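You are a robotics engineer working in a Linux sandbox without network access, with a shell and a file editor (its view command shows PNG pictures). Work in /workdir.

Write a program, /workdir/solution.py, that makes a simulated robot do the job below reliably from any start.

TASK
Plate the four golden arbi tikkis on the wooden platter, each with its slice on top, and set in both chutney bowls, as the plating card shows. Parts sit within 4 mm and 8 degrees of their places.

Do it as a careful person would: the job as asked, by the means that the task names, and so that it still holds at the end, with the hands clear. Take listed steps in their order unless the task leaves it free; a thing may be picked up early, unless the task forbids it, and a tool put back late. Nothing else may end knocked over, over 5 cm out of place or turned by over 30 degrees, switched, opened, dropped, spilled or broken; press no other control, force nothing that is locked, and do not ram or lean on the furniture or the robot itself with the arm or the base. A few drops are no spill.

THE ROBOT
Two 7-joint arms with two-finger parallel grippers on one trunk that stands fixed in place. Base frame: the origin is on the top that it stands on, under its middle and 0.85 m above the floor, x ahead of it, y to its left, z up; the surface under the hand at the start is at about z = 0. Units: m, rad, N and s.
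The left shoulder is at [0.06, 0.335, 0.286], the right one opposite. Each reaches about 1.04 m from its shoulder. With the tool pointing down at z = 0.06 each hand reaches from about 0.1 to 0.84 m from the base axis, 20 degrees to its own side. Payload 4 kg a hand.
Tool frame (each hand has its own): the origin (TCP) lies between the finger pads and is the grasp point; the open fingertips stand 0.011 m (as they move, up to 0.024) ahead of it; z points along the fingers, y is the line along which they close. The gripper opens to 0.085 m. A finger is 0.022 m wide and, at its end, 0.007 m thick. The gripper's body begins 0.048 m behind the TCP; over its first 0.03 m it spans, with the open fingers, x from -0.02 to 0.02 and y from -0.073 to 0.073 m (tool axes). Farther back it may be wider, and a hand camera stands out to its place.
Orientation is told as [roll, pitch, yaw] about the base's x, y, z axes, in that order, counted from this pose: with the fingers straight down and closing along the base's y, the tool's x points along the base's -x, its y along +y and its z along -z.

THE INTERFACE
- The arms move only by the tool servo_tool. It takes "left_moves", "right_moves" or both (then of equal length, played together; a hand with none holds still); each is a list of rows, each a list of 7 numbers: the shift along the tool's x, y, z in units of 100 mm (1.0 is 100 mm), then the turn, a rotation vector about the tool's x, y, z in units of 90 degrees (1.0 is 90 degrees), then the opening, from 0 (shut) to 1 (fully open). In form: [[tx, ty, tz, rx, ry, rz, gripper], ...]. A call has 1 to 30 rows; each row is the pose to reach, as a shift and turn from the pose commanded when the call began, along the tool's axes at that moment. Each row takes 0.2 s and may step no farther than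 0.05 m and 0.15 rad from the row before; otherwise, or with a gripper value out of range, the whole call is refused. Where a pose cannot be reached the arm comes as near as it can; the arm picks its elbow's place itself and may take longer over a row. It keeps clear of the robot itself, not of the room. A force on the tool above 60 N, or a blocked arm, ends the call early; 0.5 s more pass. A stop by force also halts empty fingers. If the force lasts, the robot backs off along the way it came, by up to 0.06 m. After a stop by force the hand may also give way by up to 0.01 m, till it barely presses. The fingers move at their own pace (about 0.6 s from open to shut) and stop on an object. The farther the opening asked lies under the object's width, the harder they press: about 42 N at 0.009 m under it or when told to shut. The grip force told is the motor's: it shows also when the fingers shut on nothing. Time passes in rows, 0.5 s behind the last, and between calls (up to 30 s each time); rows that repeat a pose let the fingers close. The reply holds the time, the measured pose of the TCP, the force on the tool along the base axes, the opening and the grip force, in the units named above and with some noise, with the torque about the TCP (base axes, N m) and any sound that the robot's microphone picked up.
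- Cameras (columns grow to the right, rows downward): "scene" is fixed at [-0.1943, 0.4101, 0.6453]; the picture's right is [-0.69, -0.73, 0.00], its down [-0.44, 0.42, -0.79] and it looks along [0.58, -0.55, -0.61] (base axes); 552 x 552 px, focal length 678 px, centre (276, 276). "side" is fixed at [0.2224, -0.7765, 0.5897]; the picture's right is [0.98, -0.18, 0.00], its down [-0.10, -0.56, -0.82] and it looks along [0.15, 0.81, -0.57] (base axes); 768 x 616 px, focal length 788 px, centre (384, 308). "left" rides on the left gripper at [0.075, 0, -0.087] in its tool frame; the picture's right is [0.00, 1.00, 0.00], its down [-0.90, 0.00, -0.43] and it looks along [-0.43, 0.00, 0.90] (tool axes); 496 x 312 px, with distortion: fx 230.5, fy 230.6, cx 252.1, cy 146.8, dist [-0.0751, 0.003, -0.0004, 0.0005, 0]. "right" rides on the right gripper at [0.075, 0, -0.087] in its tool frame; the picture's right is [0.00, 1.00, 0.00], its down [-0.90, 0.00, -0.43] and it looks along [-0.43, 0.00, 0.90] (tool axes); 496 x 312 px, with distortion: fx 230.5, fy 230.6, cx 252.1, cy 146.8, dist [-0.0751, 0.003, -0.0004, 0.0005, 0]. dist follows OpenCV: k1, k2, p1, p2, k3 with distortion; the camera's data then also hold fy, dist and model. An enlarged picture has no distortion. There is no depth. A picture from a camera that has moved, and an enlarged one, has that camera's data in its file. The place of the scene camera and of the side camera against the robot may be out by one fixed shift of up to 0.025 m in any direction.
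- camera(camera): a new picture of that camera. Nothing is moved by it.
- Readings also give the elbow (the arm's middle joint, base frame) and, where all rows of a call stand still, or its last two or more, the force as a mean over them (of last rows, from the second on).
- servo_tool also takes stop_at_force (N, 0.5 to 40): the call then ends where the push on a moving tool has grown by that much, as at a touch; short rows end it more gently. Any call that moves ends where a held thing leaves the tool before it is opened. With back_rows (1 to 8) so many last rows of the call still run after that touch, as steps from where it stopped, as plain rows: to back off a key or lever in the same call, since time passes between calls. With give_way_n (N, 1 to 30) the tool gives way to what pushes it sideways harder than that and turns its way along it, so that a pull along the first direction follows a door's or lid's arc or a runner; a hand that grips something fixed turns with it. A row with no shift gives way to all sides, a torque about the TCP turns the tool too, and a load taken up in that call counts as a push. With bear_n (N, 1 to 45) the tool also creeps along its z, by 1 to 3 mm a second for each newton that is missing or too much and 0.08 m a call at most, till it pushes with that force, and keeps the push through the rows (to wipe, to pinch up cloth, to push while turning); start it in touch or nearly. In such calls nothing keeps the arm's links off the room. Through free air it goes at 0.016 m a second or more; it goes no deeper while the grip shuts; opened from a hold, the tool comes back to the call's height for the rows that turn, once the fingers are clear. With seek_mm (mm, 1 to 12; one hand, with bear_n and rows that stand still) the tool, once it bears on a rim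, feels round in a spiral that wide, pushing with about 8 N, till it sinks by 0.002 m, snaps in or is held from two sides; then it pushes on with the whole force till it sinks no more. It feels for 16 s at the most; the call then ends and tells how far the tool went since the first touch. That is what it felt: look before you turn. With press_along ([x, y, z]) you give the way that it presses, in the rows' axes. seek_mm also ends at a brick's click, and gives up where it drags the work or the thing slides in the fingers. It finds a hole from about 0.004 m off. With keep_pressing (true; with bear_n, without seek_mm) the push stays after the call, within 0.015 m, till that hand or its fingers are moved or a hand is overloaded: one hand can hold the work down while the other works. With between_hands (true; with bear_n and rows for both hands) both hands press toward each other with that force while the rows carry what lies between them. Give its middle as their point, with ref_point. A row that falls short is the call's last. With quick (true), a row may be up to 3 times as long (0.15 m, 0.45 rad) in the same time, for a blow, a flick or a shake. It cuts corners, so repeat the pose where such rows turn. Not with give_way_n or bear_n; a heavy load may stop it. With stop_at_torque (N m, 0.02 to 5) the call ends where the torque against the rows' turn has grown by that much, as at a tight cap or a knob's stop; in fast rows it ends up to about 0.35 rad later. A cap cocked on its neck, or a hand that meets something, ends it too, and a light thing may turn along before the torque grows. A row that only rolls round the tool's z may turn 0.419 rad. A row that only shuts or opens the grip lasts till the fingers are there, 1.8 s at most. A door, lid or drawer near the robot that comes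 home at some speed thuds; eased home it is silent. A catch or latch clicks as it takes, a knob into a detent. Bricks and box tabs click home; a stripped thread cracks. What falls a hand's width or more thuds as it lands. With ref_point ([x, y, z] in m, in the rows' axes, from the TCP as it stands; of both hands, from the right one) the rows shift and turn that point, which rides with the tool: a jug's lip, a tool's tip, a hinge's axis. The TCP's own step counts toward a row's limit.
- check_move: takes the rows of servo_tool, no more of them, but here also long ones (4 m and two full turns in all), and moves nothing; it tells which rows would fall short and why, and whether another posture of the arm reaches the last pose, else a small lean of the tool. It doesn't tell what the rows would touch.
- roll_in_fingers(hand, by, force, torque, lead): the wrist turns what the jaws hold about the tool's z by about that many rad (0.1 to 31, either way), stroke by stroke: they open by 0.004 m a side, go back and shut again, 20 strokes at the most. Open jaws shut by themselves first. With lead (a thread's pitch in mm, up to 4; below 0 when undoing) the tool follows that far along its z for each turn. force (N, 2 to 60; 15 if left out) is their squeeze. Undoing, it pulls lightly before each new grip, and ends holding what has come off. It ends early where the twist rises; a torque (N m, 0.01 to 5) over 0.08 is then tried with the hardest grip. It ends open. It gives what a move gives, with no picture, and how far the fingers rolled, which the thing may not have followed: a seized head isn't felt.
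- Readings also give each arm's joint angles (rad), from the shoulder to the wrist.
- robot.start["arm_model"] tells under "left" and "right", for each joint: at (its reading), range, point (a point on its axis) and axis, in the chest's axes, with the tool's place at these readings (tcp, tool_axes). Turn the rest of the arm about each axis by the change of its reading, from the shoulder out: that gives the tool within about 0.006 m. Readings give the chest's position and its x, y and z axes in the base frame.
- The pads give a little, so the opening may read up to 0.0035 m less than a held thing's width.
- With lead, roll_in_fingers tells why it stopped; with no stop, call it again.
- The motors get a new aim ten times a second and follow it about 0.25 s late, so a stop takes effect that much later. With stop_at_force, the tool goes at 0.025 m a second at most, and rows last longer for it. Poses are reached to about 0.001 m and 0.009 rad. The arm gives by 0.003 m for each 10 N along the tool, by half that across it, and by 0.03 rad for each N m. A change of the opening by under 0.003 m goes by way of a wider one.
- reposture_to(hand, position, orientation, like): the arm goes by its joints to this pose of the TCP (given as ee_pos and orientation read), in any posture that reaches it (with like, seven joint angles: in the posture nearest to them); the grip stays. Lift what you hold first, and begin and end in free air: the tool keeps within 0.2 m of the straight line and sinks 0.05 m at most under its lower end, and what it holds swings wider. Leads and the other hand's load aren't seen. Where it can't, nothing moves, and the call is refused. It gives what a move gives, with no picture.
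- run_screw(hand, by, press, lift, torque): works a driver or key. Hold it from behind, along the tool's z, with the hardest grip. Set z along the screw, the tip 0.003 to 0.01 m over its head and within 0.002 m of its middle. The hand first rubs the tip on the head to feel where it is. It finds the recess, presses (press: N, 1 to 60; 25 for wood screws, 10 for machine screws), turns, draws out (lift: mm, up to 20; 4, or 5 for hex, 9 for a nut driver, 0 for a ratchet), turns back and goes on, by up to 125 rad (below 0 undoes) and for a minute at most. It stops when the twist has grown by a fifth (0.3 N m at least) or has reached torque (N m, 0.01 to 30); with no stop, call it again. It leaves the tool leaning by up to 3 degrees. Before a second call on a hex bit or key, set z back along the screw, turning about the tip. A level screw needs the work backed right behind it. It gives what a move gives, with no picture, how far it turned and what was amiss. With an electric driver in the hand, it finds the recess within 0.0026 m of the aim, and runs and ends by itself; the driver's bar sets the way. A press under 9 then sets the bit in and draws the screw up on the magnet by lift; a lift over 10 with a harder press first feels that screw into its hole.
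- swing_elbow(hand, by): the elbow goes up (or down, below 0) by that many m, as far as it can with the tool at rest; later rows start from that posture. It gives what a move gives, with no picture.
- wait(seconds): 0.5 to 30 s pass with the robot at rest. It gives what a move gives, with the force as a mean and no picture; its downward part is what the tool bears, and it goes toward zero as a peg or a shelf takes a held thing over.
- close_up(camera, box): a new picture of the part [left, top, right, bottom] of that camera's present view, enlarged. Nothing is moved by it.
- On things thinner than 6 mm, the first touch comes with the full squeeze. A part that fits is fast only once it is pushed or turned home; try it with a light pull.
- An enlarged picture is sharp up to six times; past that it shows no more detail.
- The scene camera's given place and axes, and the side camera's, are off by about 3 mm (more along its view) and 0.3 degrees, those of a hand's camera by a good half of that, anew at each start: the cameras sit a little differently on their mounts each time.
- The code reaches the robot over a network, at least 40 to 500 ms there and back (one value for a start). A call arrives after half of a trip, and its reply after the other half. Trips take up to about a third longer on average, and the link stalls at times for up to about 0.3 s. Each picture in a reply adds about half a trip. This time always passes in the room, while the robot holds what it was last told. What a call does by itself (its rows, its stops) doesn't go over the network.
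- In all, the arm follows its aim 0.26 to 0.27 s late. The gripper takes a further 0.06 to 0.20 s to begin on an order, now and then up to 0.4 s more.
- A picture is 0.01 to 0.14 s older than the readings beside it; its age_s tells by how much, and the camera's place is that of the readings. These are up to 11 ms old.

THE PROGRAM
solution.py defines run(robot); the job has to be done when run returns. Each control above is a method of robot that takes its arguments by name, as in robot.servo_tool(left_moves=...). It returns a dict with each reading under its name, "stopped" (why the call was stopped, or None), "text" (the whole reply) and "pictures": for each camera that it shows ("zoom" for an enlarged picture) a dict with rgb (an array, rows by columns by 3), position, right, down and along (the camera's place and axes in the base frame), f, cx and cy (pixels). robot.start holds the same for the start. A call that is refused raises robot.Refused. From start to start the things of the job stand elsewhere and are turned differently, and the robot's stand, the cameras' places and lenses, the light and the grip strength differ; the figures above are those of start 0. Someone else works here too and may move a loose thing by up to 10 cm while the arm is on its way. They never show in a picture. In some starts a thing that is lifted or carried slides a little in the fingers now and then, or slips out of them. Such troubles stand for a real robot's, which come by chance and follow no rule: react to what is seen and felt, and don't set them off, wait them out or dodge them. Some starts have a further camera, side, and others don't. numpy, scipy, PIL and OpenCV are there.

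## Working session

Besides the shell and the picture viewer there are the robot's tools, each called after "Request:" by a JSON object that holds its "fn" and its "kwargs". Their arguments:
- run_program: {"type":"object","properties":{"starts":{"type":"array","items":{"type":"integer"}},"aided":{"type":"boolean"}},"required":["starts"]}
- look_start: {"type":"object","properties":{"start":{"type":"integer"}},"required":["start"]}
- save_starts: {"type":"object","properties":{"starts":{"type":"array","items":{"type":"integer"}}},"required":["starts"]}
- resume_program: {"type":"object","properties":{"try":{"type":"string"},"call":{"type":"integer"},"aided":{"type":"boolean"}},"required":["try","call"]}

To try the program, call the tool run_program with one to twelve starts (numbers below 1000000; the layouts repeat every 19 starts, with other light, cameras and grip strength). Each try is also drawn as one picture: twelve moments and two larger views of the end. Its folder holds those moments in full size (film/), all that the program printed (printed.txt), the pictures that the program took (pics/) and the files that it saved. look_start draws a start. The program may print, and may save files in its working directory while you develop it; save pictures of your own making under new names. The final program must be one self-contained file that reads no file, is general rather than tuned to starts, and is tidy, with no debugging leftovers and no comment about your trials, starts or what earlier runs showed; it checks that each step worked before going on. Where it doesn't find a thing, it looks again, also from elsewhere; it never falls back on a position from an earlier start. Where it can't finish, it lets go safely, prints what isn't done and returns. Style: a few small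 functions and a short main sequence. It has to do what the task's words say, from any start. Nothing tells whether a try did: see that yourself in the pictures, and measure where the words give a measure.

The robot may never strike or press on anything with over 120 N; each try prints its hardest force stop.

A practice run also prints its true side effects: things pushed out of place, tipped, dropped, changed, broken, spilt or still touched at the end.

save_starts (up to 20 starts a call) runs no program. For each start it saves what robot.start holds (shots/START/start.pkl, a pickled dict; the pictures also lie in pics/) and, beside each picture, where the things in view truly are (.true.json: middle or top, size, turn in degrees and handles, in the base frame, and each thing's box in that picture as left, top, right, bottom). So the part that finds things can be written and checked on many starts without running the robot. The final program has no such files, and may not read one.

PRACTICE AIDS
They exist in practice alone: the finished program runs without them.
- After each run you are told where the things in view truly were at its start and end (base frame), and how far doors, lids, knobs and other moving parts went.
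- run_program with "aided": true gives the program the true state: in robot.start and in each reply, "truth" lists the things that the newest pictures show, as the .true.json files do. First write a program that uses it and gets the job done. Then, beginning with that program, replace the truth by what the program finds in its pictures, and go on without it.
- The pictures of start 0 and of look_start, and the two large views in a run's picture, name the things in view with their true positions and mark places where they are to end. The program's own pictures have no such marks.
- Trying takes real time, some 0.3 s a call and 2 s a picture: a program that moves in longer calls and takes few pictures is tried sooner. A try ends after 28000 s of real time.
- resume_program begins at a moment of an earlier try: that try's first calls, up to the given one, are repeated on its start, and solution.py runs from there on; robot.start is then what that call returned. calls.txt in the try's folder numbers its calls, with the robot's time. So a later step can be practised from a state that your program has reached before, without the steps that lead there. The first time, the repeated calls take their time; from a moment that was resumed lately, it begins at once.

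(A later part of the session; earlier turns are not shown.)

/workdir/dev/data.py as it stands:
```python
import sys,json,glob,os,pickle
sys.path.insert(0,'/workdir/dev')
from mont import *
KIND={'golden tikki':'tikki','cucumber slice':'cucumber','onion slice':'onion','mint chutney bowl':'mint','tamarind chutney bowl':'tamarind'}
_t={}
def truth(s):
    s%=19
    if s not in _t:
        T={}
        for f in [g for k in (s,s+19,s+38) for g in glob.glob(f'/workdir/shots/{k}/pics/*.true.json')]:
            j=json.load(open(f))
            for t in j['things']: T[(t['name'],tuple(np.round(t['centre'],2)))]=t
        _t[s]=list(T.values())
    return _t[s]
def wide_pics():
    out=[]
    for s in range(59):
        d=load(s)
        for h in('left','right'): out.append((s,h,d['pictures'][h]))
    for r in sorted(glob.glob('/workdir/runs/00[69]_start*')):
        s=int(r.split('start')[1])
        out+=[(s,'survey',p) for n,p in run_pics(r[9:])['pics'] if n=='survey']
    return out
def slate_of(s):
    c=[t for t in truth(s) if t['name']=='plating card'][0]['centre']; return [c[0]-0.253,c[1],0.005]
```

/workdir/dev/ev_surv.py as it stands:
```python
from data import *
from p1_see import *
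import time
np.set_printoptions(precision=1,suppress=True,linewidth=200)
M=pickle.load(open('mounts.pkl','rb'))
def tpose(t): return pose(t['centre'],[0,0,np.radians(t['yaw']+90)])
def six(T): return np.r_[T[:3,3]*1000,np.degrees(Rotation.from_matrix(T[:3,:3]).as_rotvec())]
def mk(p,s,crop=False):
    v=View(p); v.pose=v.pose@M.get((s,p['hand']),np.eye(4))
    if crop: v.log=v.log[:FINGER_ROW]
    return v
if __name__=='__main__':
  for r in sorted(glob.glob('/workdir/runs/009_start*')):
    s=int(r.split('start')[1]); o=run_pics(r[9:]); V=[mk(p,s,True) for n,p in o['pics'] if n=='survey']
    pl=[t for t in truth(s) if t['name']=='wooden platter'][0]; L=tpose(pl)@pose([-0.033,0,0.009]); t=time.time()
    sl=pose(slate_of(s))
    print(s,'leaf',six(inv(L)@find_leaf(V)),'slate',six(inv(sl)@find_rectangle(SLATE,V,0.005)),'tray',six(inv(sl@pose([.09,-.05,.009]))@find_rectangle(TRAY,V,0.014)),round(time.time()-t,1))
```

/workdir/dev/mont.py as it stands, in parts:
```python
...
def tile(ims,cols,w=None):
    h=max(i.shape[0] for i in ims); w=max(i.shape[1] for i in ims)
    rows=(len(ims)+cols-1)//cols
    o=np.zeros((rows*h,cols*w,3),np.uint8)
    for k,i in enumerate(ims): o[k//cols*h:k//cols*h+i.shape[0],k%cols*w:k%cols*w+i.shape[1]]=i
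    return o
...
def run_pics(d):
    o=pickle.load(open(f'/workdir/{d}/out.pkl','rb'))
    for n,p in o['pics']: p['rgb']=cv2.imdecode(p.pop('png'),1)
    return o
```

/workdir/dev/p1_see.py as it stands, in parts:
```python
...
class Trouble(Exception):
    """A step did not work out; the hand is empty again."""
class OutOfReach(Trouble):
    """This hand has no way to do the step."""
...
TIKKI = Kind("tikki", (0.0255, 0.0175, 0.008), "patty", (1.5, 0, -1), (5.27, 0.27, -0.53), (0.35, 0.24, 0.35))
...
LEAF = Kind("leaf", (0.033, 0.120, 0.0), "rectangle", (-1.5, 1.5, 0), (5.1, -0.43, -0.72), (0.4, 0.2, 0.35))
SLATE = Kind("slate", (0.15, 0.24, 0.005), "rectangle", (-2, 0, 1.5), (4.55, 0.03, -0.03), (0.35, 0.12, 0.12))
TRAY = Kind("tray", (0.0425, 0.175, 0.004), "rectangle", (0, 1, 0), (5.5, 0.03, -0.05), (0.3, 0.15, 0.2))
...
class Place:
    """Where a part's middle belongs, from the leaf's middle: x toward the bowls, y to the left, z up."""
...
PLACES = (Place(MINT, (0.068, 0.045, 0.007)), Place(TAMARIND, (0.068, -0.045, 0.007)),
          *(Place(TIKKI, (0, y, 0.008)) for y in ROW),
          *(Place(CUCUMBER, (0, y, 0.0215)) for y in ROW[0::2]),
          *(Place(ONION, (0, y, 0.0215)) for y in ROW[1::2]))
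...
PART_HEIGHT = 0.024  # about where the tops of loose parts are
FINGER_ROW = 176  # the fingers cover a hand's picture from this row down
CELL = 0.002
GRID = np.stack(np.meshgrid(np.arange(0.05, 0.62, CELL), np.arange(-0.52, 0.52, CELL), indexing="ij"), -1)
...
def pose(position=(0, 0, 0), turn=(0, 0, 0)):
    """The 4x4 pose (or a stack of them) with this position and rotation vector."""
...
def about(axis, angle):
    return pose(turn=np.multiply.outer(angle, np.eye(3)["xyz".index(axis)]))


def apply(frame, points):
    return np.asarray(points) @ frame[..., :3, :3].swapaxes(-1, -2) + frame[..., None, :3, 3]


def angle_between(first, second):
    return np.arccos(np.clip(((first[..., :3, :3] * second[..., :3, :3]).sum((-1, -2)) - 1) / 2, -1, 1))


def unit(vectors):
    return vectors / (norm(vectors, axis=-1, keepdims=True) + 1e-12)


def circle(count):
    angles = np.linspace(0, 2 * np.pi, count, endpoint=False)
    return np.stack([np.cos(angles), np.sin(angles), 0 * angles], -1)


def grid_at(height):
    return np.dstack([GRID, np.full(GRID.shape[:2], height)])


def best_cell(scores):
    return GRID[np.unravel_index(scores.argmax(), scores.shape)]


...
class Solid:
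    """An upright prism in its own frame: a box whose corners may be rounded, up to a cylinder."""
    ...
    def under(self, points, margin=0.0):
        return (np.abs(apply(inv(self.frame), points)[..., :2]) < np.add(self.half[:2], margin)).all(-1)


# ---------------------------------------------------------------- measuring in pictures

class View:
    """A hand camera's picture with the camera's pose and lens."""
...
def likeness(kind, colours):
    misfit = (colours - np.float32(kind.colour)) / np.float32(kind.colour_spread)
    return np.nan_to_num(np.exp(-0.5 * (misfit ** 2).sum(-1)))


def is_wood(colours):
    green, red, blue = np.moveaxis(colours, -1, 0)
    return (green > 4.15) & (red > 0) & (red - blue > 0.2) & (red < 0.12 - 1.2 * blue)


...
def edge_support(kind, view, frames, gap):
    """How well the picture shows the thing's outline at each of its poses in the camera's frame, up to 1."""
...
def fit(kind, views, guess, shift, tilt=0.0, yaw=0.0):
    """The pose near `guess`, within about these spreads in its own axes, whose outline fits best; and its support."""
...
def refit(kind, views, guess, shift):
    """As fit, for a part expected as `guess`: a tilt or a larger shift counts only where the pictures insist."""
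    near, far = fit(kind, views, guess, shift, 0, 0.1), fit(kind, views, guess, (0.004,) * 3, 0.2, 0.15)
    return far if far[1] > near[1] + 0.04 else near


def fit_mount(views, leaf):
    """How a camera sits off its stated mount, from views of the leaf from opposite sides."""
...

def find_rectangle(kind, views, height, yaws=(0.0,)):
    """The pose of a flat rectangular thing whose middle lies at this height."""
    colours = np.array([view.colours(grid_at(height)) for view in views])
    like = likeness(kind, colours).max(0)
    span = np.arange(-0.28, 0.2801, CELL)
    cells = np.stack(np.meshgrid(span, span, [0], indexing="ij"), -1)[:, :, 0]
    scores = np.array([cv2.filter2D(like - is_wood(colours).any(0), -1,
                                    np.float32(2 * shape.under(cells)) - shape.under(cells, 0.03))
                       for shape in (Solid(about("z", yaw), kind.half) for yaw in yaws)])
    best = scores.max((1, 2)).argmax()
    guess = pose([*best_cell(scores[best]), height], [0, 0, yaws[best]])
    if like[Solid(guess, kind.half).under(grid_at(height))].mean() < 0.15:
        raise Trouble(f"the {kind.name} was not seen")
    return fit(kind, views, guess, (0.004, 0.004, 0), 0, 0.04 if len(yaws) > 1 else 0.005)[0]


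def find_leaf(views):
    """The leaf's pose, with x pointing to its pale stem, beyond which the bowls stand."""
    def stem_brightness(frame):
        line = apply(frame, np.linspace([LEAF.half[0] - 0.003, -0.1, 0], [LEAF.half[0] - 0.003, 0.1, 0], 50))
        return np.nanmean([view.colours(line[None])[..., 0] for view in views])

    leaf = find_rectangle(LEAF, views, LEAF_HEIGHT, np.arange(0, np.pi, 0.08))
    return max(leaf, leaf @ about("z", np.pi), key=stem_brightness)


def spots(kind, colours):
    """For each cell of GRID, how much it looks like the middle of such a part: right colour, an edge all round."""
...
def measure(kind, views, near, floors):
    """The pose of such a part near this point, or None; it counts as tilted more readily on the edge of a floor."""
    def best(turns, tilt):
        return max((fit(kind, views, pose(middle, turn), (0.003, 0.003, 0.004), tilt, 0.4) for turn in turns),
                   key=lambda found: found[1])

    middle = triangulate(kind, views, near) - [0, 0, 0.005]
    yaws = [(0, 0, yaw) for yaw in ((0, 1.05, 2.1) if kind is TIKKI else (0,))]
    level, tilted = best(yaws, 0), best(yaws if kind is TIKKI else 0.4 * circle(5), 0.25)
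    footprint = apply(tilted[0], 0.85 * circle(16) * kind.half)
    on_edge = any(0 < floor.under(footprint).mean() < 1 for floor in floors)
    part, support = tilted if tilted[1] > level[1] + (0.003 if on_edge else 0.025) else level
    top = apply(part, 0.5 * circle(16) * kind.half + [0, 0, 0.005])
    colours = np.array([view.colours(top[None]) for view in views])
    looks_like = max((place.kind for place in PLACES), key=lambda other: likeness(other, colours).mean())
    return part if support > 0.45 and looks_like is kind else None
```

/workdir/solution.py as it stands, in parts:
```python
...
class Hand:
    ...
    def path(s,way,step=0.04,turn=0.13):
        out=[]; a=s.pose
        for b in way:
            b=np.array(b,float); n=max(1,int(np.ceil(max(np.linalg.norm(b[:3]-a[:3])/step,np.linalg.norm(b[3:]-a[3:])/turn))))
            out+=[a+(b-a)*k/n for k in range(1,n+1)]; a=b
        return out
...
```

View /workdir/v/a.png

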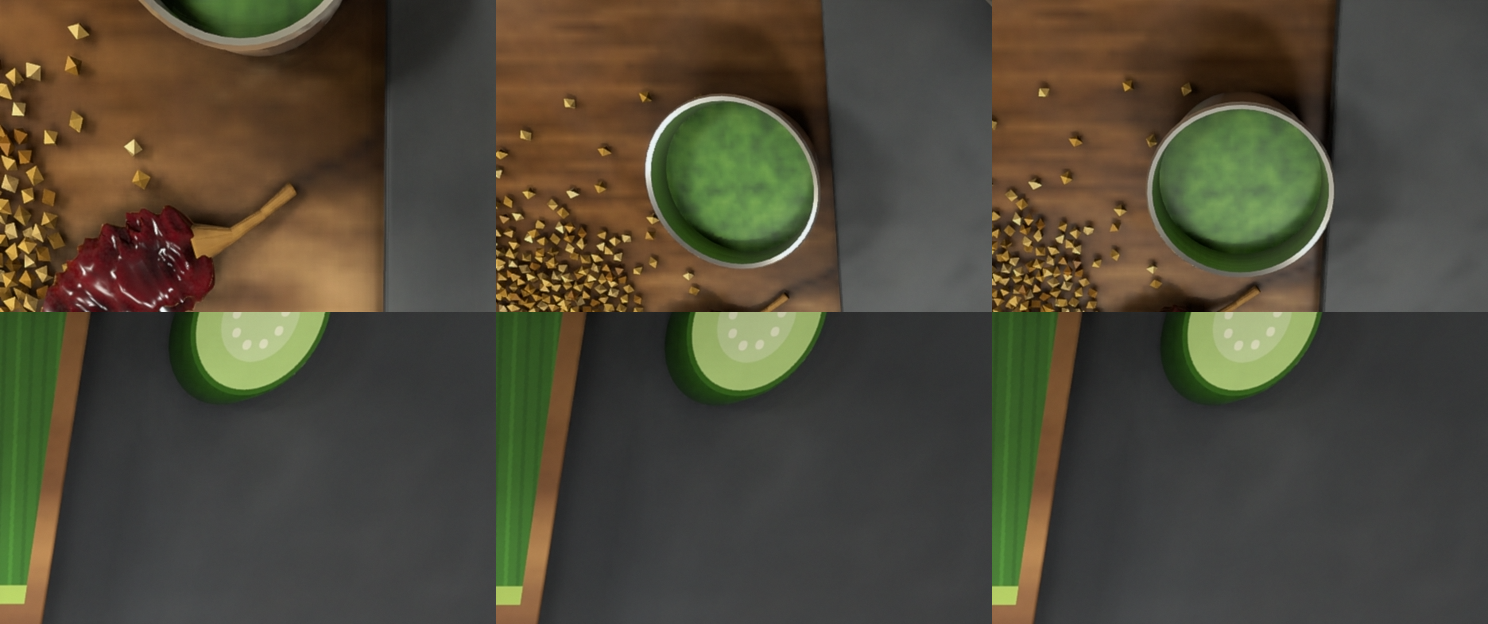

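```bash
cd /workdir/dev; python3 - <<'EOF'
s=open('p1_see.py').read()
s=s.replace('''    like = likeness(kind, colours).max(0)
''','''    like = likeness(kind, colours).max(0)
    evidence = like - is_wood(colours).any(0) if kind is SLATE else like
''')
s=s.replace('''cv2.filter2D(like - is_wood(colours).any(0), -1,
                                    np.float32(2 * shape.under(cells)) - shape.under(cells, 0.03))''','''cv2.filter2D(evidence, -1, np.float32(2 * shape.under(cells)) - shape.under(cells, 0.025))''')
s=s.replace("support > 0.45 and","support > 0.48 and")
open('p1_see.py','w').write(s)
EOF
export MALLOC_TRIM_THRESHOLD_=1000000000 MALLOC_MMAP_THRESHOLD_=1000000000; python3 ev_surv.py
cat > p2_move.py <<'EOF'


# ---------------------------------------------------------------- the hands

DOWN = about("y", np.pi)
FULL_OPENING = 0.085
CARRY_HEIGHT = 0.10
WRIST_LENGTH = 0.3095
TURNING_ZONE = (0.26, 0.35)  # the x range in which a hand can swing round, clear of the trunk and the card


def tip_length(opening):
    """How far the fingertips stand ahead of the TCP at this opening."""
    return np.interp(opening, [0.013, 0.028, 0.04, 0.055, 0.07, 0.085], [0.0243, 0.0237, 0.0225, 0.0199, 0.0162, 0.0109])


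def hand_points(opening, tip):
    """Points on the fingers, body, camera and wrist, in the tool's frame."""
    fingers = [(x, side * (opening / 2 + out), tip - back) for x in np.linspace(-0.011, 0.011, 5) for side in (1, -1)
               for out, back in ((0, 0), (0.007, 0), (0.009, 0.007), (0.011, 0.015))]
    linkage = [(x, side * (opening / 2 + out), tip - back) for x in (-0.018, 0.018) for side in (1, -1)
               for out, back in ((0.014, 0.028), (0.026, 0.045))]
    body = product((-0.025, 0.025), (-0.075, 0.075), (-0.048, -0.08))
    mounts = [*product([0.105], (-0.035, 0.035), (-0.068, -0.115)), *product([-0.07], (-0.035, 0.035), [-0.088])]
    wrist = [0.05 * way - [0, 0, back] for way in circle(6) for back in (0.15, 0.24)]
    return np.array([*fingers, *linkage, *body, *mounts, *wrist])


def tool_pose(station):
    """The tool's pose for x, y, z, yaw and the two components of its tilt."""
    station = np.asarray(station, float)
    return pose(station[..., :3], station[..., [4, 5, 5]] * [1, 1, 0]) @ about("z", station[..., 3]) @ DOWN


def raised(tool):
    return pose([0, 0, max(CARRY_HEIGHT - tool[2, 3], 0)]) @ tool


class Hand:
    """One arm with its gripper and camera."""

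    def __init__(self, robot, name):
        self.robot, self.name, self.side = robot, name, 1 if name == "left" else -1
        self.shoulder = np.array([0.06, 0.335 * self.side, 0.286])
        self.opening, self.mount_error, self.shunned = FULL_OPENING, None, []
        self.read(robot.start)
        self.lens = View(robot.start["pictures"][name])
        self.mount = inv(self.pose) @ self.lens.pose

    def read(self, reply):
        turn = Rotation.from_euler("xyz", reply[f"{self.name}_orientation"]).as_rotvec()
        self.pose = pose(reply[f"{self.name}_ee_pos"], turn) @ DOWN
        self.width, self.joints = reply[f"{self.name}_width"], reply[f"{self.name}_joint angles"]

    def posture(self, tools):
        """For tool poses: the tilt, and the wrist's distance, bearing from the shoulder and twist (0 to 2 pi)."""
        up = -tools[..., :3, 2]
        tilt = unit(np.cross([0, 0, 1], up)) * np.arccos(np.clip(up[..., 2:], -1, 1))
        level = pose(turn=-tilt) @ tools @ DOWN
        wrist = tools[..., :3, 3] + WRIST_LENGTH * up - self.shoulder
        bearing = np.arctan2(wrist[..., 1], wrist[..., 0])
        twist = self.side * (np.arctan2(level[..., 1, 0], level[..., 0, 0]) - bearing) % (2 * np.pi)
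        return tilt, norm(wrist, axis=-1), bearing, twist

    def station(self, tool=None):
        """A tool pose (the present one if left out) as x, y, z, yaw and tilt, the yaw unwound as the wrist turns."""
        tilt, _, bearing, twist = self.posture(self.pose if tool is None else tool)
        if tool is None:
            tool, twist = self.pose, np.unwrap([np.pi - self.joints[6], twist])[1]
        return np.r_[tool[:3, 3], bearing + self.side * twist, tilt[:2]]

    def strain(self, tools):
        """A cost that grows toward the limits of the arm's reach and of its last joint."""
        _, reach, _, twist = self.posture(tools)
        excess = ((0.29 - reach) / 0.015, (reach - 0.70) / 0.012, (np.abs(twist - np.pi) - 2.6) / 0.2)
        return sum(np.maximum(value, 0) ** 2 for value in excess)

    def route(self, *tools):
        """Stations through these poses: up, across, down, with larger turns made in the turning zone."""
        way = [self.station()]
        for end in map(self.station, tools):
            legs = np.array([way[-1], way[-1], end, end])
            legs[:, 2] = max(way[-1][2], end[2], CARRY_HEIGHT)
            if abs(end[3] - way[-1][3]) > 0.6:
                legs[1:3, 0] = np.clip(legs[1:3, 0], *TURNING_ZONE)
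            way += [*legs, end]
        return way

    @staticmethod
    def steps(way, shift, turn):
        stations = []
        for start, end in zip(way, way[1:]):
            length = max(norm((end - start)[:3]) / shift, norm((end - start)[3:]) / turn)
            stations += list(np.linspace(start, end, int(np.ceil(length - 1e-6)) + 1)[1:])
        return stations + [way[-1]]

    def rows(self, stations):
        moves = inv(self.pose) @ tool_pose(stations)
        turns = Rotation.from_matrix(moves[:, :3, :3]).as_rotvec() / (np.pi / 2)
        rows = np.c_[10 * moves[:, :3, 3], turns, np.full(len(moves), self.opening / FULL_OPENING)]
        return {f"{self.name}_moves": rows.tolist()}

    def can_reach(self, *tools):
        return "fall short" not in self.robot.check_move(**self.rows(self.steps(self.route(*tools), 0.4, 1.3)[:30]))["text"]

    def follow(self, way, step=0.035, **guard):
        """Moves through the stations; False if the hand was stopped or fell short."""
        stations = self.steps(way, step, 0.12)
        for first in range(0, len(stations), 24):
            chunk = stations[first:first + 24]
            reply = self.robot.servo_tool(**self.rows(chunk), **guard)
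            self.read(reply)
            if reply["stopped"] or norm(self.pose[:3, 3] - chunk[-1][:3]) > 0.009:
                return False
        return True

    def travel(self, tool):
        return self.follow(self.route(tool))

    def shift_to(self, position, step=0.035, **guard):
        here = self.station()
        return self.follow([here, np.r_[position, here[3:]]], step, **guard)

    def creep(self, target, way_back, distances):
        """Feels its way to `target` by these distances from it, correcting the course at each; False at a touch."""
        return all(self.shift_to(target + distance * way_back, 0.005 if distance > 0.005 else 0.0015, stop_at_force=3)
                   for distance in distances)

    def grip(self, opening):
        self.opening = opening
        self.follow([self.station()])

    def withdraw(self):
        self.shift_to(self.pose[:3, 3] - 0.04 * self.pose[:3, 2], 0.02)

    def park(self):
        self.opening = FULL_OPENING
        self.travel(tool_pose([0.4, 0.5 * self.side, 0.3, 1.5 * self.side, 0, 0]))

    def straighten(self):
        """Brings the arm into its usual elbow-up posture, in which the wrist's whole range is at hand."""
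        if self.joints[1] < 0 or abs(self.joints[2]) > 1.5:
            tool = tool_pose([0.36, 0.15 * self.side, 0.32, self.side, 0, 0])
            _, _, bearing, twist = self.posture(tool)
            self.travel(tool)
            self.read(self.robot.reposture_to(hand=self.name, position=tool[:3, 3].tolist(), orientation=[0, 0, self.side],
                                              like=[-self.side * bearing, 0.2, 0, 1.6, 0, 1.3, np.pi - twist]))

    def view(self, picture):
        view = View(picture)
        if self.mount_error is not None:
            view.pose = view.pose @ self.mount_error
        return view

    def wide_view(self):
        picture = self.robot.camera(camera=self.name)["pictures"][self.name]
        return self.view({**picture, "rgb": picture["rgb"][:FINGER_ROW]})

    def close_view(self, points):
        pixels = self.lens.pixels(apply(inv(self.pose @ self.mount), points))
        low = np.clip(pixels.min(0), 0, [470, 286])
        high = np.clip(pixels.max(0), low + 24, [496, 312])
        return self.view(self.robot.close_up(camera=self.name, box=[*low.tolist(), *high.tolist()])["pictures"]["zoom"])

    def choose(self, options, costs):
        """The index of the cheapest option (a few tool poses to visit in turn) that the arm really can follow."""
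        costs, counted = costs + self.strain(options).sum(1), 0
        for _ in range(25):
            for tool in self.shunned[counted:]:
                near = norm(options[..., :3, 3] - tool[:3, 3], axis=-1) < 0.03
                costs = costs + 2.5 * (near & (angle_between(options, tool) < 0.3)).any(1)
            counted, best = len(self.shunned), costs.argmin()
            if costs[best] > 7:
                break
            if self.can_reach(*options[best]):
                return best
            self.shunned.append(options[best][-1 if self.can_reach(options[best][0]) else 0])
        raise OutOfReach(f"the {self.name} hand has no way there")


# ---------------------------------------------------------------- the table top

@dataclass
class Grip:
    """A way to hold a part: the tool's pose in the part's frame, the width between the pads, and its drawback."""
    tool: np.ndarray
    width: float
    cost: float


def grips(kind):
    """Grips on a part: upright or leaning, deep or shallow, and for a tikki also rolled or by its ends."""
    lowest = {"face": 0.0015, "patty": 0.0025, "rim": 0.015}[kind.outline] - kind.half[2]
    variants = product((0, 1), (0, 0.2, -0.2)) if kind is TIKKI else [(0, 0)]
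    for (by_ends, roll), lean, rise in product(variants, (0, 0.26, -0.26, 0.52, -0.52), (0, 0.0015, 0.003)):
        width = 2 * kind.half[1 - by_ends]
        tips = [-0.009 * np.sin(lean), 0, lowest + rise + 0.011 * abs(np.sin(lean))]
        tool = about("z", by_ends * np.pi / 2) @ about("x", roll) @ pose(tips, [0, lean, 0]) @ pose([0, 0, tip_length(width)])
        yield Grip(tool @ DOWN, width, 1.0 * by_ends + 3 * abs(roll) + 2.5 * lean ** 2 + 220 * rise)


class Table:
    """What a survey shows: the furniture as solids, a map of loose clutter, and where parts seem to lie."""

    def __init__(self, views, leaf):
        self.views, self.tried = views, []
        self.slate = Solid(find_rectangle(SLATE, views, 0.005), SLATE.half)
        self.tray = Solid(find_rectangle(TRAY, views, 0.014), TRAY.half)
        self.platter = Solid(leaf @ pose([0.033, 0, -0.009]), (0.07, 0.125, 0.009))
        long, wide = TRAY.half[1], TRAY.half[0]
        self.rims = [Solid(self.tray.frame @ pose(side * np.array(at)), half) for side in (1, -1) for at, half in
                     (((wide - 0.003, 0, 0), (0.003, long, 0.004)), ((0, long - 0.003, 0), (wide, 0.003, 0.004)))]
        self.card = Solid(self.slate.frame @ pose([0.1565, 0, -0.005], [0, 0.467, 0]) @ pose([0.045, 0, 0.15]), (0.05, 0.212, 0.15))
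        cells = grid_at(0.012)
        colours = np.array([view.colours(cells) for view in views])
        self.bare_slate = self.slate.under(cells) & (likeness(SLATE, colours).max(0) > 0.1)
        bare = np.select([self.platter.under(cells, 0.006), self.tray.under(cells, 0.004), self.slate.under(cells)],
                         [True, likeness(TRAY, colours).max(0) > 0.15, self.bare_slate], is_wood(colours).any(0))
        self.clutter = cv2.morphologyEx(np.uint8(~bare & ~np.isnan(colours[..., 0]).all(0)), cv2.MORPH_OPEN, np.ones((4, 4)))

    def floors(self):
        return [self.slate, self.platter, *self.rims]

    def solids(self):
        top, columns = Solid(pose([0, 0, -0.5]), (2, 2, 0.5)), [pose([0.06, y, 0]) for y in (0.335, -0.335)]
        return [top, self.card, Solid(self.tray.frame @ pose([0, 0, -0.004]), TRAY.half), *self.floors(),
                *(Solid(column, (0.06, 0.06, 0.35), 0.06) for column in columns)]

    def clear(self, kind, part):
        """Takes a part off the clutter map."""
        self.clutter[Solid(part, np.add(kind.half, [0, 0, 0.05]), kind.half[1]).distance(grid_at(part[2, 3])) < 0.008] = 0

    def crowding(self, tools, points, others):
        """A cost for tool poses that grows as these points of the hand come near to anything."""
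        cloud = apply(tools, points)
        nearest = [solid.distance(cloud).min(-1) for solid in self.solids() + others]
        cells = np.clip(np.rint((cloud[..., :2] - GRID[0, 0]) / CELL).astype(int), 0, np.array(GRID.shape[:2]) - 1)
        room = cv2.distanceTransform(1 - self.clutter, cv2.DIST_L2, 5)[cells[..., 0], cells[..., 1]] * CELL
        clutter = (np.exp(-room / 0.003) * (cloud[..., 2] < 0.04)).sum(-1) / 20
        return np.exp(-np.maximum(nearest, -0.01) / 0.0015).sum(0) + clutter

    def free_spot(self):
        return best_cell(cv2.distanceTransform(np.uint8(self.bare_slate), cv2.DIST_L2, 5))

    def leads(self, kind, taken):
        """Points at which such a part may lie, likeliest first, leaving out those tried and the `taken` ones."""
        cells = grid_at(PART_HEIGHT)
        scores = np.max([spots(kind, view.colours(cells)) for view in self.views], 0)
        scores *= self.slate.under(cells, 0.22) & (self.card.distance(cells) > 0)
        scores += 0.3 * (scores > 0.55) * self.platter.under(cells)
        for point in taken + [point for other, point in self.tried if other is kind]:
            scores[norm(GRID - point[:2], axis=-1) < 0.024] = 0
        for _ in range(4):
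            if scores.max() < 0.08:
                return
            point = np.r_[best_cell(scores), PART_HEIGHT]
            scores[norm(GRID - point[:2], axis=-1) < 0.027] = 0
            self.tried.append((kind, point))
            yield point
EOF
cat > p3_job.py <<'EOF'


# ---------------------------------------------------------------- the job

class Plating:
    """The job's state: the hand at work, the platter's leaf, and what stands on the platter."""

    def __init__(self, robot):
        self.hands = [Hand(robot, name) for name in ("left", "right")]
        self.hand = self.leaf = self.table = None
        self.surveys = 0
        self.served = {}  # place -> the pose of the part put there
        self.good = set()  # the places whose parts were seen to sit right
        self.stray = None  # (kind, point) of a part to be taken up again

    def use(self, hand):
        if hand is not self.hand:
            for other in [self.hand] if self.hand else self.hands:
                other.park()
            self.hand = hand
        hand.straighten()

    def target(self, place):
        """Where the part belongs; a slice goes halfway between its place and the tikki as it actually lies."""
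        target = self.leaf @ pose(place.at)
        below = self.served.get(Place(TIKKI, (*place.at[:2], TIKKI.half[2])))
        if place.kind.outline == "face" and below is not None:
            target[:2, 3] = (target[:2, 3] + below[:2, 3]) / 2
        return target

    def plated(self):
        return [Solid(part, place.kind.half, place.kind.half[1]) for place, part in self.served.items()]

    def survey(self):
        """Takes in the whole table, each time from other places."""
        views, side, y = [], self.hand.side, 0.15 - 0.05 * (self.surveys % 3)
        self.surveys += 1
        for x, way, pitch in ((0.3, 1, 0.44), (0.4, 1, 0), (0.4, -1, 0), (0.3, -1, 0.44)):
            self.hand.travel(tool_pose([x, side * way * y, 0.26, 0, 0, pitch]))
            views.append(self.hand.wide_view())
        self.leaf = find_leaf(views)
        self.table = Table(views, self.leaf)
        if self.hand.mount_error is None:
            self.calibrate()
            for view in views:
                view.pose = view.pose @ self.hand.mount_error
            self.leaf = find_leaf(views)
            self.table = Table(views, self.leaf)

    def look(self, points, facing=None, height=0.16):
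        """Two close views of these points from the left and the right, with the tool turned about as `facing`."""
        pair = np.array([about("x", -0.15 * side) @ pose([0.025, 0.05 * side, height]) @ DOWN for side in (1, -1)])
        turns = np.array([about("z", yaw) @ about("y", pitch) for yaw in np.arange(24) * np.pi / 12 for pitch in (0, 0.3, -0.3)])
        options = (pose(points.mean(0)) @ turns)[:, None] @ pair
        if facing is None:
            costs = 0.2 * angle_between(options[:, 0], self.hand.pose)
        else:
            costs = 1.5 * np.min([angle_between(turns, way) for way in facing], 0)
            costs += 0.05 * angle_between(options[:, 0], self.hand.pose)
        costs += 1 - turns[:, 2, 2] ** 10 + self.table.crowding(options, hand_points(FULL_OPENING, 0.011), []).sum(1)
        views = []
        for tool in options[self.hand.choose(options, costs)]:
            self.hand.travel(tool)
            views.append(self.hand.close_view(points))
        return views

    def look_at_platter(self, turns=(0, np.pi)):
        corners = apply(self.leaf, list(product((-0.048, 0.105), (-0.135, 0.135), [0.01])))
        return self.look(corners, self.leaf @ about("z", np.array(turns)), 0.18)

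    def calibrate(self):
        views = self.look_at_platter([0]) + self.look_at_platter([np.pi])
        if min(fit(LEAF, [view], self.leaf, (0.005, 0.005, 0.003), 0, 0.03)[1] for view in views) < 0.4:
            raise Trouble("the platter is not where it was")
        self.hand.mount_error = fit_mount(views, self.leaf)

    def locate_platter(self):
        """Measures the platter anew and returns the views of it."""
        for _ in range(2):
            views = self.look_at_platter()
            leaf, support = fit(LEAF, views, self.leaf, (0.004, 0.004, 0.001), 0, 0.03)
            if support > 0.45:
                self.leaf = leaf
                return views
            self.survey()
        raise Trouble("the platter was not found")

    def inspect(self, strict=True):
        """Checks every part on the platter against the card. The first that is off is to be taken up again."""
        views = self.locate_platter()
        for place in [place for place in PLACES if place in self.served]:
            wanted = self.leaf @ pose(place.at)
            part, support = refit(place.kind, views, wanted, (0.003, 0.003, 0.0005))
            limit = 0.0024 if strict and place not in self.good else 0.0034
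            self.served[place] = part
            if support > 0.4 and norm((part - wanted)[:3, 3]) < limit and angle_between(part, wanted) < 35 * limit:
                self.good.add(place)
            elif self.stray is None:
                self.good.discard(place)
                del self.served[place]
                self.stray = place.kind, part[:3, 3] + [0, 0, 0.005]
                if support <= 0.4:
                    self.survey()

    def leads(self, kind):
        if self.stray and self.stray[0] is kind:
            point, self.stray = self.stray[1], None
            yield point
        for again in (False, True):
            if again:
                self.survey()
            yield from self.table.leads(kind, [part[:3, 3] for place, part in self.served.items() if place.kind is kind])

    def serve(self, places):
        """Finds a part of these places' kind and puts it in one of them."""
        kind = places[0].kind
        for point in self.leads(kind):
            for hand in self.handiest(point, self.target(places[0])[:3, 3]):
                try:
                    self.use(hand)
                    if hand.mount_error is None:
                        self.calibrate()
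                        self.locate_platter()
                    part = measure(kind, self.look(point + 0.05 * circle(8)), point, self.table.floors())
                    if part is None:
                        break
                    return self.transfer(kind, part, places)
                except OutOfReach:
                    continue
        raise Trouble(f"no {kind.name} was found within reach")

    def handiest(self, *points):
        """The hands, the one better placed for these points first; the one at work is kept where it will do."""
        def awkwardness(hand):
            offset = max(abs(norm((point - hand.shoulder)[:2]) - 0.46) for point in points)
            return max(offset, 0.19) - 0.005 * (hand is self.hand)

        return sorted(self.hands, key=awkwardness)

    def plan(self, kind, part, targets, target_costs):
        """The grip, the part's pose turned to suit it, and the index and pose of the target that it goes to."""
        spins = about("z", np.arange(0, 2 * np.pi, np.pi if kind is TIKKI else np.pi / 12))
        starts, ends = part @ spins, (targets[:, None] @ spins).reshape(-1, 4, 4)
        ways, options, costs = list(grips(kind)), [], []
        for grip in ways:
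            picks, puts, tip = starts @ grip.tool, ends @ grip.tool, tip_length(grip.width)
            options.append(np.stack(np.broadcast_arrays(picks[:, None], puts[None]), 2))
            costs.append(grip.cost + np.repeat(target_costs, len(spins))
                         + self.table.crowding(picks, hand_points(grip.width + 0.012, tip), self.plated())[:, None]
                         + self.table.crowding(puts, hand_points(grip.width + 0.008, tip), self.plated()))
        options, costs = np.array(options), np.array(costs)
        twists = self.hand.posture(options)[3]
        costs += 0.05 * (np.abs(twists[..., 0] - self.hand.posture(self.hand.pose)[3]) + np.abs(twists[..., 1] - twists[..., 0]))
        way, start, end = np.unravel_index(self.hand.choose(options.reshape(-1, 2, 4, 4), costs.ravel()), costs.shape)
        return ways[way], starts[start], end // len(spins), ends[end]

    def transfer(self, kind, part, places):
        """Takes the part to the best of the places, or to a free spot on the slate for a better grip."""
        self.table.clear(kind, part)
        spot = pose([*self.table.free_spot(), 2 * SLATE.half[2] + kind.half[2]])
        targets = np.array([*map(self.target, places), spot])
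        costs = [abs(place.at[1]) + 5 * min(norm((target - part)[:2, 3]), 0.05) for place, target in zip(places, targets)]
        grip, part, index, target = self.plan(kind, part, targets, costs + [1.8])
        self.pick(kind, part, grip)
        if index == len(places):
            self.put(kind, grip, lambda: target)
            self.stray = kind, target[:3, 3] + [0, 0, 0.005]
        else:
            spin = inv(targets[index]) @ target
            self.put(kind, grip, lambda: self.target(places[index]) @ spin)
            self.served[places[index]] = self.target(places[index])

    def pick(self, kind, part, grip):
        hand = self.hand
        hand.opening = grip.width + 0.013
        hand.travel(part @ grip.tool @ pose([0, 0, -0.07]))
        view = hand.close_view(part[:3, 3] + 0.04 * circle(8))
        part, support = fit(kind, [view], part, (0.002, 0.002, 0.0002), 0, 0.05)
        if support < 0.4:
            raise Trouble(f"the {kind.name} is no longer where it was")
        tool = part @ grip.tool
        hand.creep(tool[:3, 3], -tool[:3, 2], (0.035, 0.022, 0.015, 0.006, 0))
        if norm((hand.pose - tool)[:3, 3]) > 0.003:
            hand.shunned.append(tool)
            raise Trouble(f"the fingers met something on the way to the {kind.name}")
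        hand.grip(grip.width - 0.005)
        if abs(hand.width - grip.width) > 0.0038:
            hand.shunned.append(tool)
            raise Trouble(f"the {kind.name} is not properly between the fingers")

    def put(self, kind, grip, target):
        """Sets the held part down on `target()` and lets go once it rests at about the right height."""
        hand, up = self.hand, np.array([0, 0, 1])
        for last in (False, False, True):
            tool = target() @ grip.tool
            hand.travel(raised(tool))
            if abs(hand.width - grip.width) > 0.0038:
                raise Trouble(f"the {kind.name} left the fingers")
            held = hand.pose @ inv(grip.tool)
            seen, support = refit(kind, [hand.close_view(held[:3, 3] + 0.036 * circle(8))], held, (0.0015, 0.0015, 0.0005))
            if support > 0.3:
                tool = target() @ inv(seen) @ hand.pose
                hand.travel(raised(tool))
                tool = target() @ inv(seen) @ held @ grip.tool
            touched = not hand.creep(tool[:3, 3], up, (0.02, 0.012, 0.007, 0.0035, -0.004))
            if last or touched and abs(hand.pose[2, 3] - tool[2, 3]) < 0.004:
                break
            self.locate_platter()
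        self.let_go(grip.width + 0.009)

    def let_go(self, opening):
        self.hand.grip(min(opening, FULL_OPENING))
        self.hand.withdraw()
        self.hand.opening = FULL_OPENING

    def open_places(self):
        """The places of the card's first step that is not done yet."""
        missing = [place for place in PLACES if place not in self.served]
        return [place for place in missing if place.kind is missing[0].kind]


def run(robot):
    job, fresh, setbacks = Plating(robot), True, 0
    for move in range(40):
        try:
            job.use(job.hand or job.hands[0])
            if fresh:
                job.survey()
                fresh = False
            job.inspect(strict=move < 20)
            if not job.open_places() or setbacks > 12:
                break
            job.serve(job.open_places())
        except (Trouble, robot.Refused) as trouble:
            print(f"Trying again: {trouble}.")
            job.let_go(job.hand.width + 0.009)
            fresh, setbacks = True, setbacks + 1
    job.hand.park()
    missing = [place.kind.name for place in PLACES if place not in job.good]
    print(f"Not done: {', '.join(missing)}." if missing else "All parts are plated.")
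EOF
cat > p9_log.py <<'EOF'


# ================= development logging (not part of the final program)
import pickle, time, traceback
np.set_printoptions(precision=1, suppress=True, linewidth=200)
_run = run; _L = dict(t=0, pics=[], truth={}, calls=0)
def _six(T): return np.r_[T[:3, 3] * 1000, np.degrees(Rotation.from_matrix(T[:3, :3]).as_rotvec())]
def _p(*a): print(f"[{_L['t']:.0f}s #{_L['calls']}]", *a)
class _Robot:
    def __init__(s, r): s.r = r; s.start = r.start; s.Refused = r.Refused
    def __getattr__(s, n):
        def call(**kw):
            try: rep = getattr(s.r, n)(**kw)
            except s.r.Refused as e: _p('REFUSED', n, e); raise
            _L['calls'] += 1; _L['t'] = rep.get('t', _L['t']); _L['rep'] = rep
            if rep.get('stopped') and 'as much as was asked' not in rep['stopped']: _p('STOPPED', rep['stopped'][:150])
            if n == 'check_move' and 'fall short' in rep['text']: _p('  check:', rep['text'][:110].replace('\n', ' '))
            if n == 'reposture_to': _p('reposture', kw['hand'], np.array(rep[kw['hand'] + '_joint angles']))
            for k, p in (rep.get('pictures') or {}).items():
                q = dict(p); q['png'] = cv2.imencode('.jpg', q.pop('rgb'), [cv2.IMWRITE_JPEG_QUALITY, 96])[1]
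                q.update(truth=rep.get('truth'), call=_L['calls'], hand=kw['camera'], ctx=[f.name for f in traceback.extract_stack() if f.name in ('survey', 'calibrate', 'locate_platter', 'serve', 'pick', 'put', 'inspect')])
                _L['pics'].append((q['ctx'][-1], q))
            if rep.get('truth'): _L['truth'] = rep['truth']
            return rep
        return call
def _true(T):
    if not _L['truth']: return ''
    t = min(_L['truth'], key=lambda t: norm(T[:3, 3] - t['centre']))
    return f"| true {t['name'][:9]} err {(T[:3, 3] - t['centre']) * 1000} yaw {t.get('yaw')} tilt {t.get('tilt')}"
def _wrap(owner, name, after, before=None):
    f = owner[name] if isinstance(owner, dict) else getattr(owner, name)
    def g(*a, **k):
        if before: before(*a, **k)
        r = f(*a, **k); after(r, *a, **k); return r
    owner.__setitem__(name, g) if isinstance(owner, dict) else setattr(owner, name, g)
def _caller(): return [f.name for f in traceback.extract_stack() if not f.name.startswith(('_', '<')) and f.name != 'g'][-1]
_G = globals()
_wrap(_G, 'fit_mount', lambda r, *a: _p('mount', _six(r)))
_wrap(_G, 'measure', lambda r, k, v, near, f: _p('measure', k.name, near * 1000, None if r is None else f'{_six(r)} {_true(r)}'))
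_wrap(_G, 'fit', lambda r, k, v, g, *a: _caller() in ('pick', 'locate_platter') and _p('  ' + _caller(), 'fit', _six(inv(g) @ r[0]), round(float(r[1]), 2)))
_I = []
def _refit(r, k, v, g, s):
    if _caller() == 'put': _p('  in hand', _six(inv(g) @ r[0]), round(float(r[1]), 2), _true(r[0]))
    else: _I.append(f'{k.name[:3]}{_six(inv(g) @ r[0])}{r[1]:.2f}')
_wrap(_G, 'refit', _refit)
def _insp(r, s, **k): _p('inspect', len(s.good), 'good;', ' '.join(_I if len(s.good) == 10 or s.stray else _I[-1:]), 'STRAY' if s.stray else ''); _I.clear()
_wrap(Plating, 'inspect', _insp)
_wrap(Plating, 'survey', lambda r, s: (_p('survey', s.hand.name, 'leaf', _six(s.leaf), 'slate', _six(s.table.slate.frame)[:2], 'tray', _six(s.table.tray.frame)[:2]), _L.setdefault('clutter', s.table.clutter.copy())))
_wrap(Plating, 'plan', lambda r, s, k, part, t, c: _p('  plan', s.hand.name, 'grip', _six(r[0].tool @ DOWN), 'cost', round(r[0].cost, 2), 'total', round(_L['cost'], 2), 'target', r[2], 'of', len(t) - 1, 'pick', np.degrees(s.hand.station(r[1] @ r[0].tool)[3:]), 'put', np.degrees(s.hand.station(r[3] @ r[0].tool)[3:])))
_wrap(Hand, 'choose', lambda r, s, o, c: _L.update(cost=float(c[r] + s.strain(o[r]).sum())))
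_wrap(Hand, 'creep', lambda r, s, t, w, d: _p('  creep', 'free' if r else 'touch', (s.pose[:3, 3] - t) * 1000, 'F', np.array(_L['rep'][s.name + '_wrist_force'])))
_wrap(Hand, 'grip', lambda r, s, o: o < s.width + 0.0 - 0.0001 and _p('  grip', round(o * 1000, 1), '->', round(s.width * 1000, 1), _L['rep'][s.name + '_gripper_force']))
_wrap(Hand, 'travel', lambda r, s, t: r or _p('SHORT', _caller(), s.name, s.station() * 1000, s.station(t) * 1000, np.array(s.joints)))
def run(robot):
    t0 = time.time()
    try: _run(_Robot(robot))
    finally:
        _p('real', round(time.time() - t0), 'cpu', round(time.process_time()))
        pickle.dump(dict(pics=_L['pics'], clutter=_L.get('clutter')), open('out.pkl', 'wb'))
EOF
cat > build.sh <<'EOF'
#!/bin/bash
cd /workdir/dev
cat p1_see.py p2_move.py p3_job.py > clean.py
if [ "$1" = clean ]; then cp clean.py ../solution.py; else cat clean.py p9_log.py > ../solution.py; fi
python3 -c "import sys; sys.path.insert(0,'/workdir'); sys.dont_write_bytecode=True; import solution" && wc -l clean.py
EOF
chmod +x build.sh; ./build.sh
```

```text
10 leaf [-0.  -0.3  0.   0.   0.  -0.1] slate [-0.6 -0.2  0.   0.   0.   0. ] tray [-1.2 -0.5  0.   0.   0.  -0.1] 3.9
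14 leaf [ 0.9 -1.5  0.   0.   0.  -0.2] slate [ 0.3 -1.1  0.   0.   0.  -0.1] tray [-0.4 -1.3  0.   0.   0.  -0. ] 3.4
15 leaf [0.2 0.  0.  0.  0.  0.6] slate [38.4 -0.4  0.   0.   0.  -0.1] tray [-0.1  0.   0.   0.   0.  -0. ] 3.4
18 leaf [-0.1 -0.2  0.   0.   0.  -0. ] slate [-0.8 -0.1  0.   0.   0.  -0. ] tray [-1.4 -0.5  0.   0.   0.   0.1] 3.4
7 leaf [ 1.4 -0.4  0.   0.   0.  -0.5] slate [ 0.9 -0.4  0.   0.   0.  -0.1] tray [-0.4 -0.5  0.   0.   0.  -0.1] 3.4
9 leaf [-0.2  0.3  0.   0.   0.  -0.1] slate [-1.2  0.4  0.   0.   0.   0. ] tray [-1.5  0.   0.   0.   0.  -0. ] 3.4
791 clean.py
```

```bash
cd /workdir/dev; wc -l p1_see.py p2_move.py p3_job.py p9_log.py; cat > ev_sl.py <<'EOF'
from ev_surv import *
ims=[]
for s in(15,9):
    V=[mk(p,s,True) for n,p in run_pics(f'runs/009_start{s}')['pics'] if n=='survey']
    c=np.array([v.colours(grid_at(0.005)) for v in V]); like=likeness(SLATE,c).max(0); w=is_wood(c).any(0)
    ims.append(np.uint8(np.dstack([w*1.0,like,np.isnan(c[...,0]).all(0)*0.4])*255))
    leaf=find_leaf(V)
    import importlib,clean
    T=clean.Table(V,leaf); ims.append(np.uint8(np.dstack([T.clutter*255,T.bare_slate*120,w*80])))
cv2.imwrite('../v/a.png',cv2.resize(tile(ims,2),None,fx=1.5,fy=1.5)[...,::-1])
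EOF
sed -i 's/    import importlib,clean/    import clean/' ev_sl.py; python3 ev_sl.py
```

```text
  292 p1_see.py
  259 p2_move.py
  240 p3_job.py
   59 p9_log.py
  850 total
```

View /workdir/v/a.png

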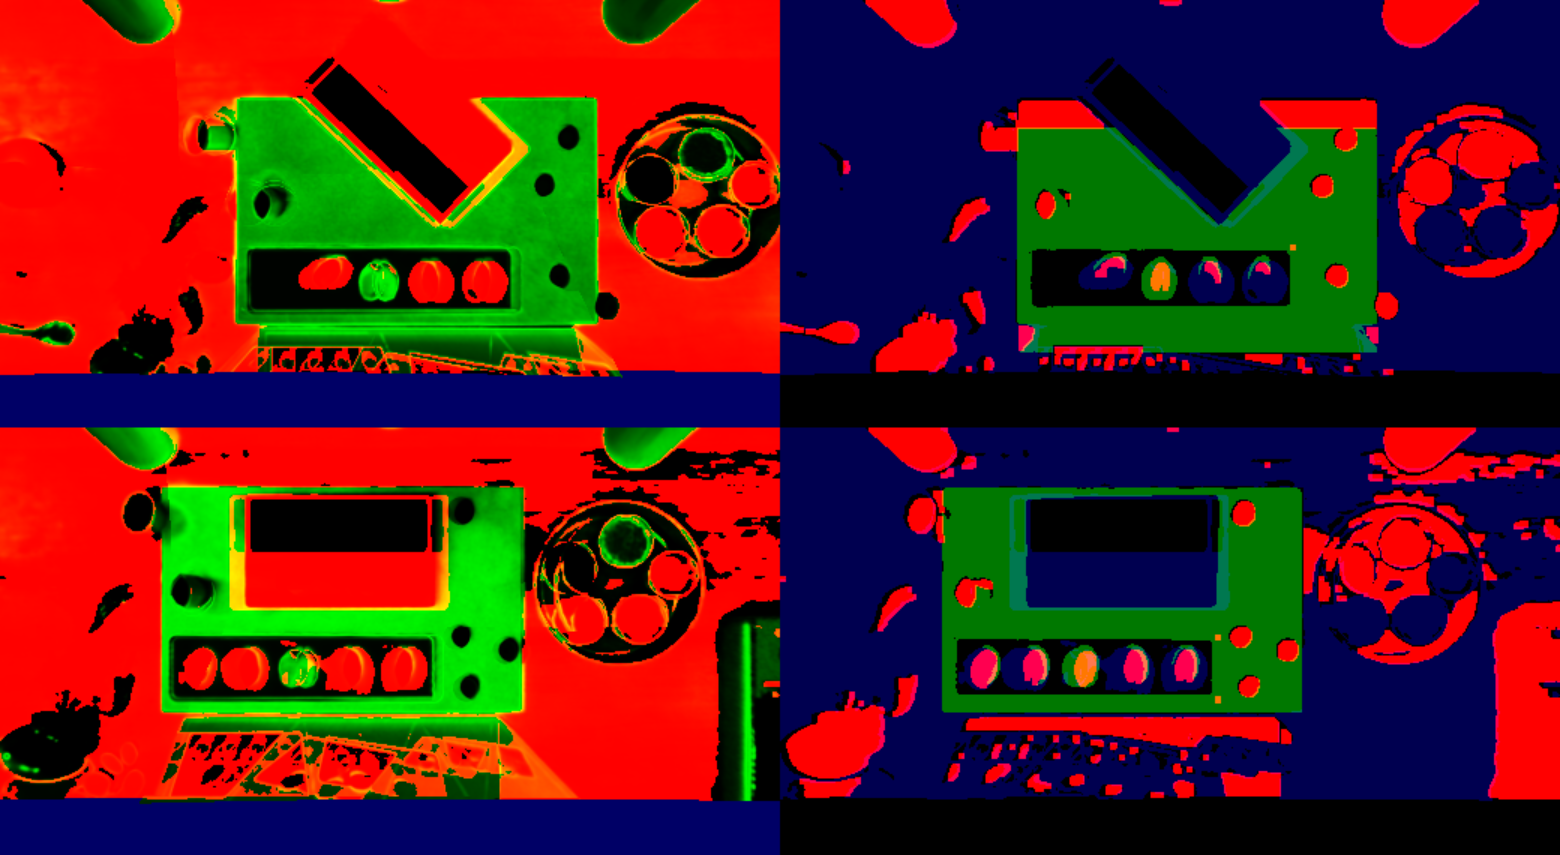

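```bash
cd /workdir/dev; python3 - <<'EOF'
s=open('p1_see.py').read()
a=s.index("def find_rectangle"); b=s.index("def find_leaf")
s=s[:a]+'''def find_rectangle(kind, views, height, yaws=(0.0,)):
    """The pose of a flat rectangular thing whose middle lies at this height: first by colour, then by its edges."""
    like = np.max([likeness(kind, view.colours(grid_at(height))) for view in views], 0)
    span = np.arange(-0.28, 0.2801, CELL)
    cells = np.stack(np.meshgrid(span, span, [0], indexing="ij"), -1)[:, :, 0]
    scores = np.array([cv2.filter2D(like, -1, np.float32(2 * shape.under(cells)) - shape.under(cells, 0.025))
                       for shape in (Solid(about("z", yaw), kind.half) for yaw in yaws)])
    best = scores.max((1, 2)).argmax()
    guess = pose([*best_cell(scores[best]), height], [0, 0, yaws[best]])
    if like[Solid(guess, kind.half).under(grid_at(height))].mean() < 0.15:
        raise Trouble(f"the {kind.name} was not seen")
    guesses = guess @ pose(np.outer(np.linspace(-0.5, 0.5, 51), [kind.half[0], 0, 0]))
    guess = guesses[sum(edge_support(kind, view, inv(view.pose) @ guesses, 0.003) for view in views).argmax()]
    return fit(kind, views, guess, (0.004, 0.004, 0), 0, 0.04 if len(yaws) > 1 else 0.005)[0]


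'''+s[b:]
s=s.replace("return (green > 4.15) & (red > 0) & (red - blue > 0.2) & (red < 0.12 - 1.2 * blue)","return (red > 0) & (red < 0.12 - 1.2 * blue) & (red - blue > np.where(green > 4.3, 0.2, 0.6))")
open('p1_see.py','w').write(s)
s=open('p2_move.py').read()
s=s.replace("likeness(TRAY, colours).max(0) > 0.15","likeness(TRAY, colours).max(0) > 0.4")
open('p2_move.py','w').write(s)
EOF
./build.sh; export MALLOC_TRIM_THRESHOLD_=1000000000 MALLOC_MMAP_THRESHOLD_=1000000000; python3 ev_surv.py; python3 ev_sl.py
```

```text
791 clean.py
10 leaf [-0.  -0.3  0.   0.   0.  -0.1] slate [-0.6 -0.2  0.   0.   0.   0. ] tray [-1.2 -0.5  0.   0.   0.  -0. ] 3.5
14 leaf [ 0.9 -1.5  0.   0.   0.  -0.2] slate [ 0.3 -1.1  0.   0.   0.  -0.1] tray [-0.4 -1.3  0.   0.   0.  -0. ] 3.2
15 leaf [0.2 0.  0.  0.  0.  0.6] slate [ 2.1 -0.3  0.   0.   0.  -0.1] tray [-0.1  0.   0.   0.   0.  -0. ] 3.2
18 leaf [-0.1 -0.2  0.   0.   0.  -0. ] slate [-0.8 -0.1  0.   0.   0.  -0. ] tray [-1.4 -0.5  0.   0.   0.   0.1] 3.3
7 leaf [ 1.3 -0.4  0.   0.   0.  -0.5] slate [ 0.9 -0.4  0.   0.   0.  -0.1] tray [-0.4 -0.5  0.   0.   0.  -0.1] 3.3
9 leaf [-0.2  0.3  0.   0.   0.  -0.1] slate [-1.2  0.4  0.   0.   0.   0. ] tray [-1.5  0.   0.   0.   0.  -0. ] 3.3
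```

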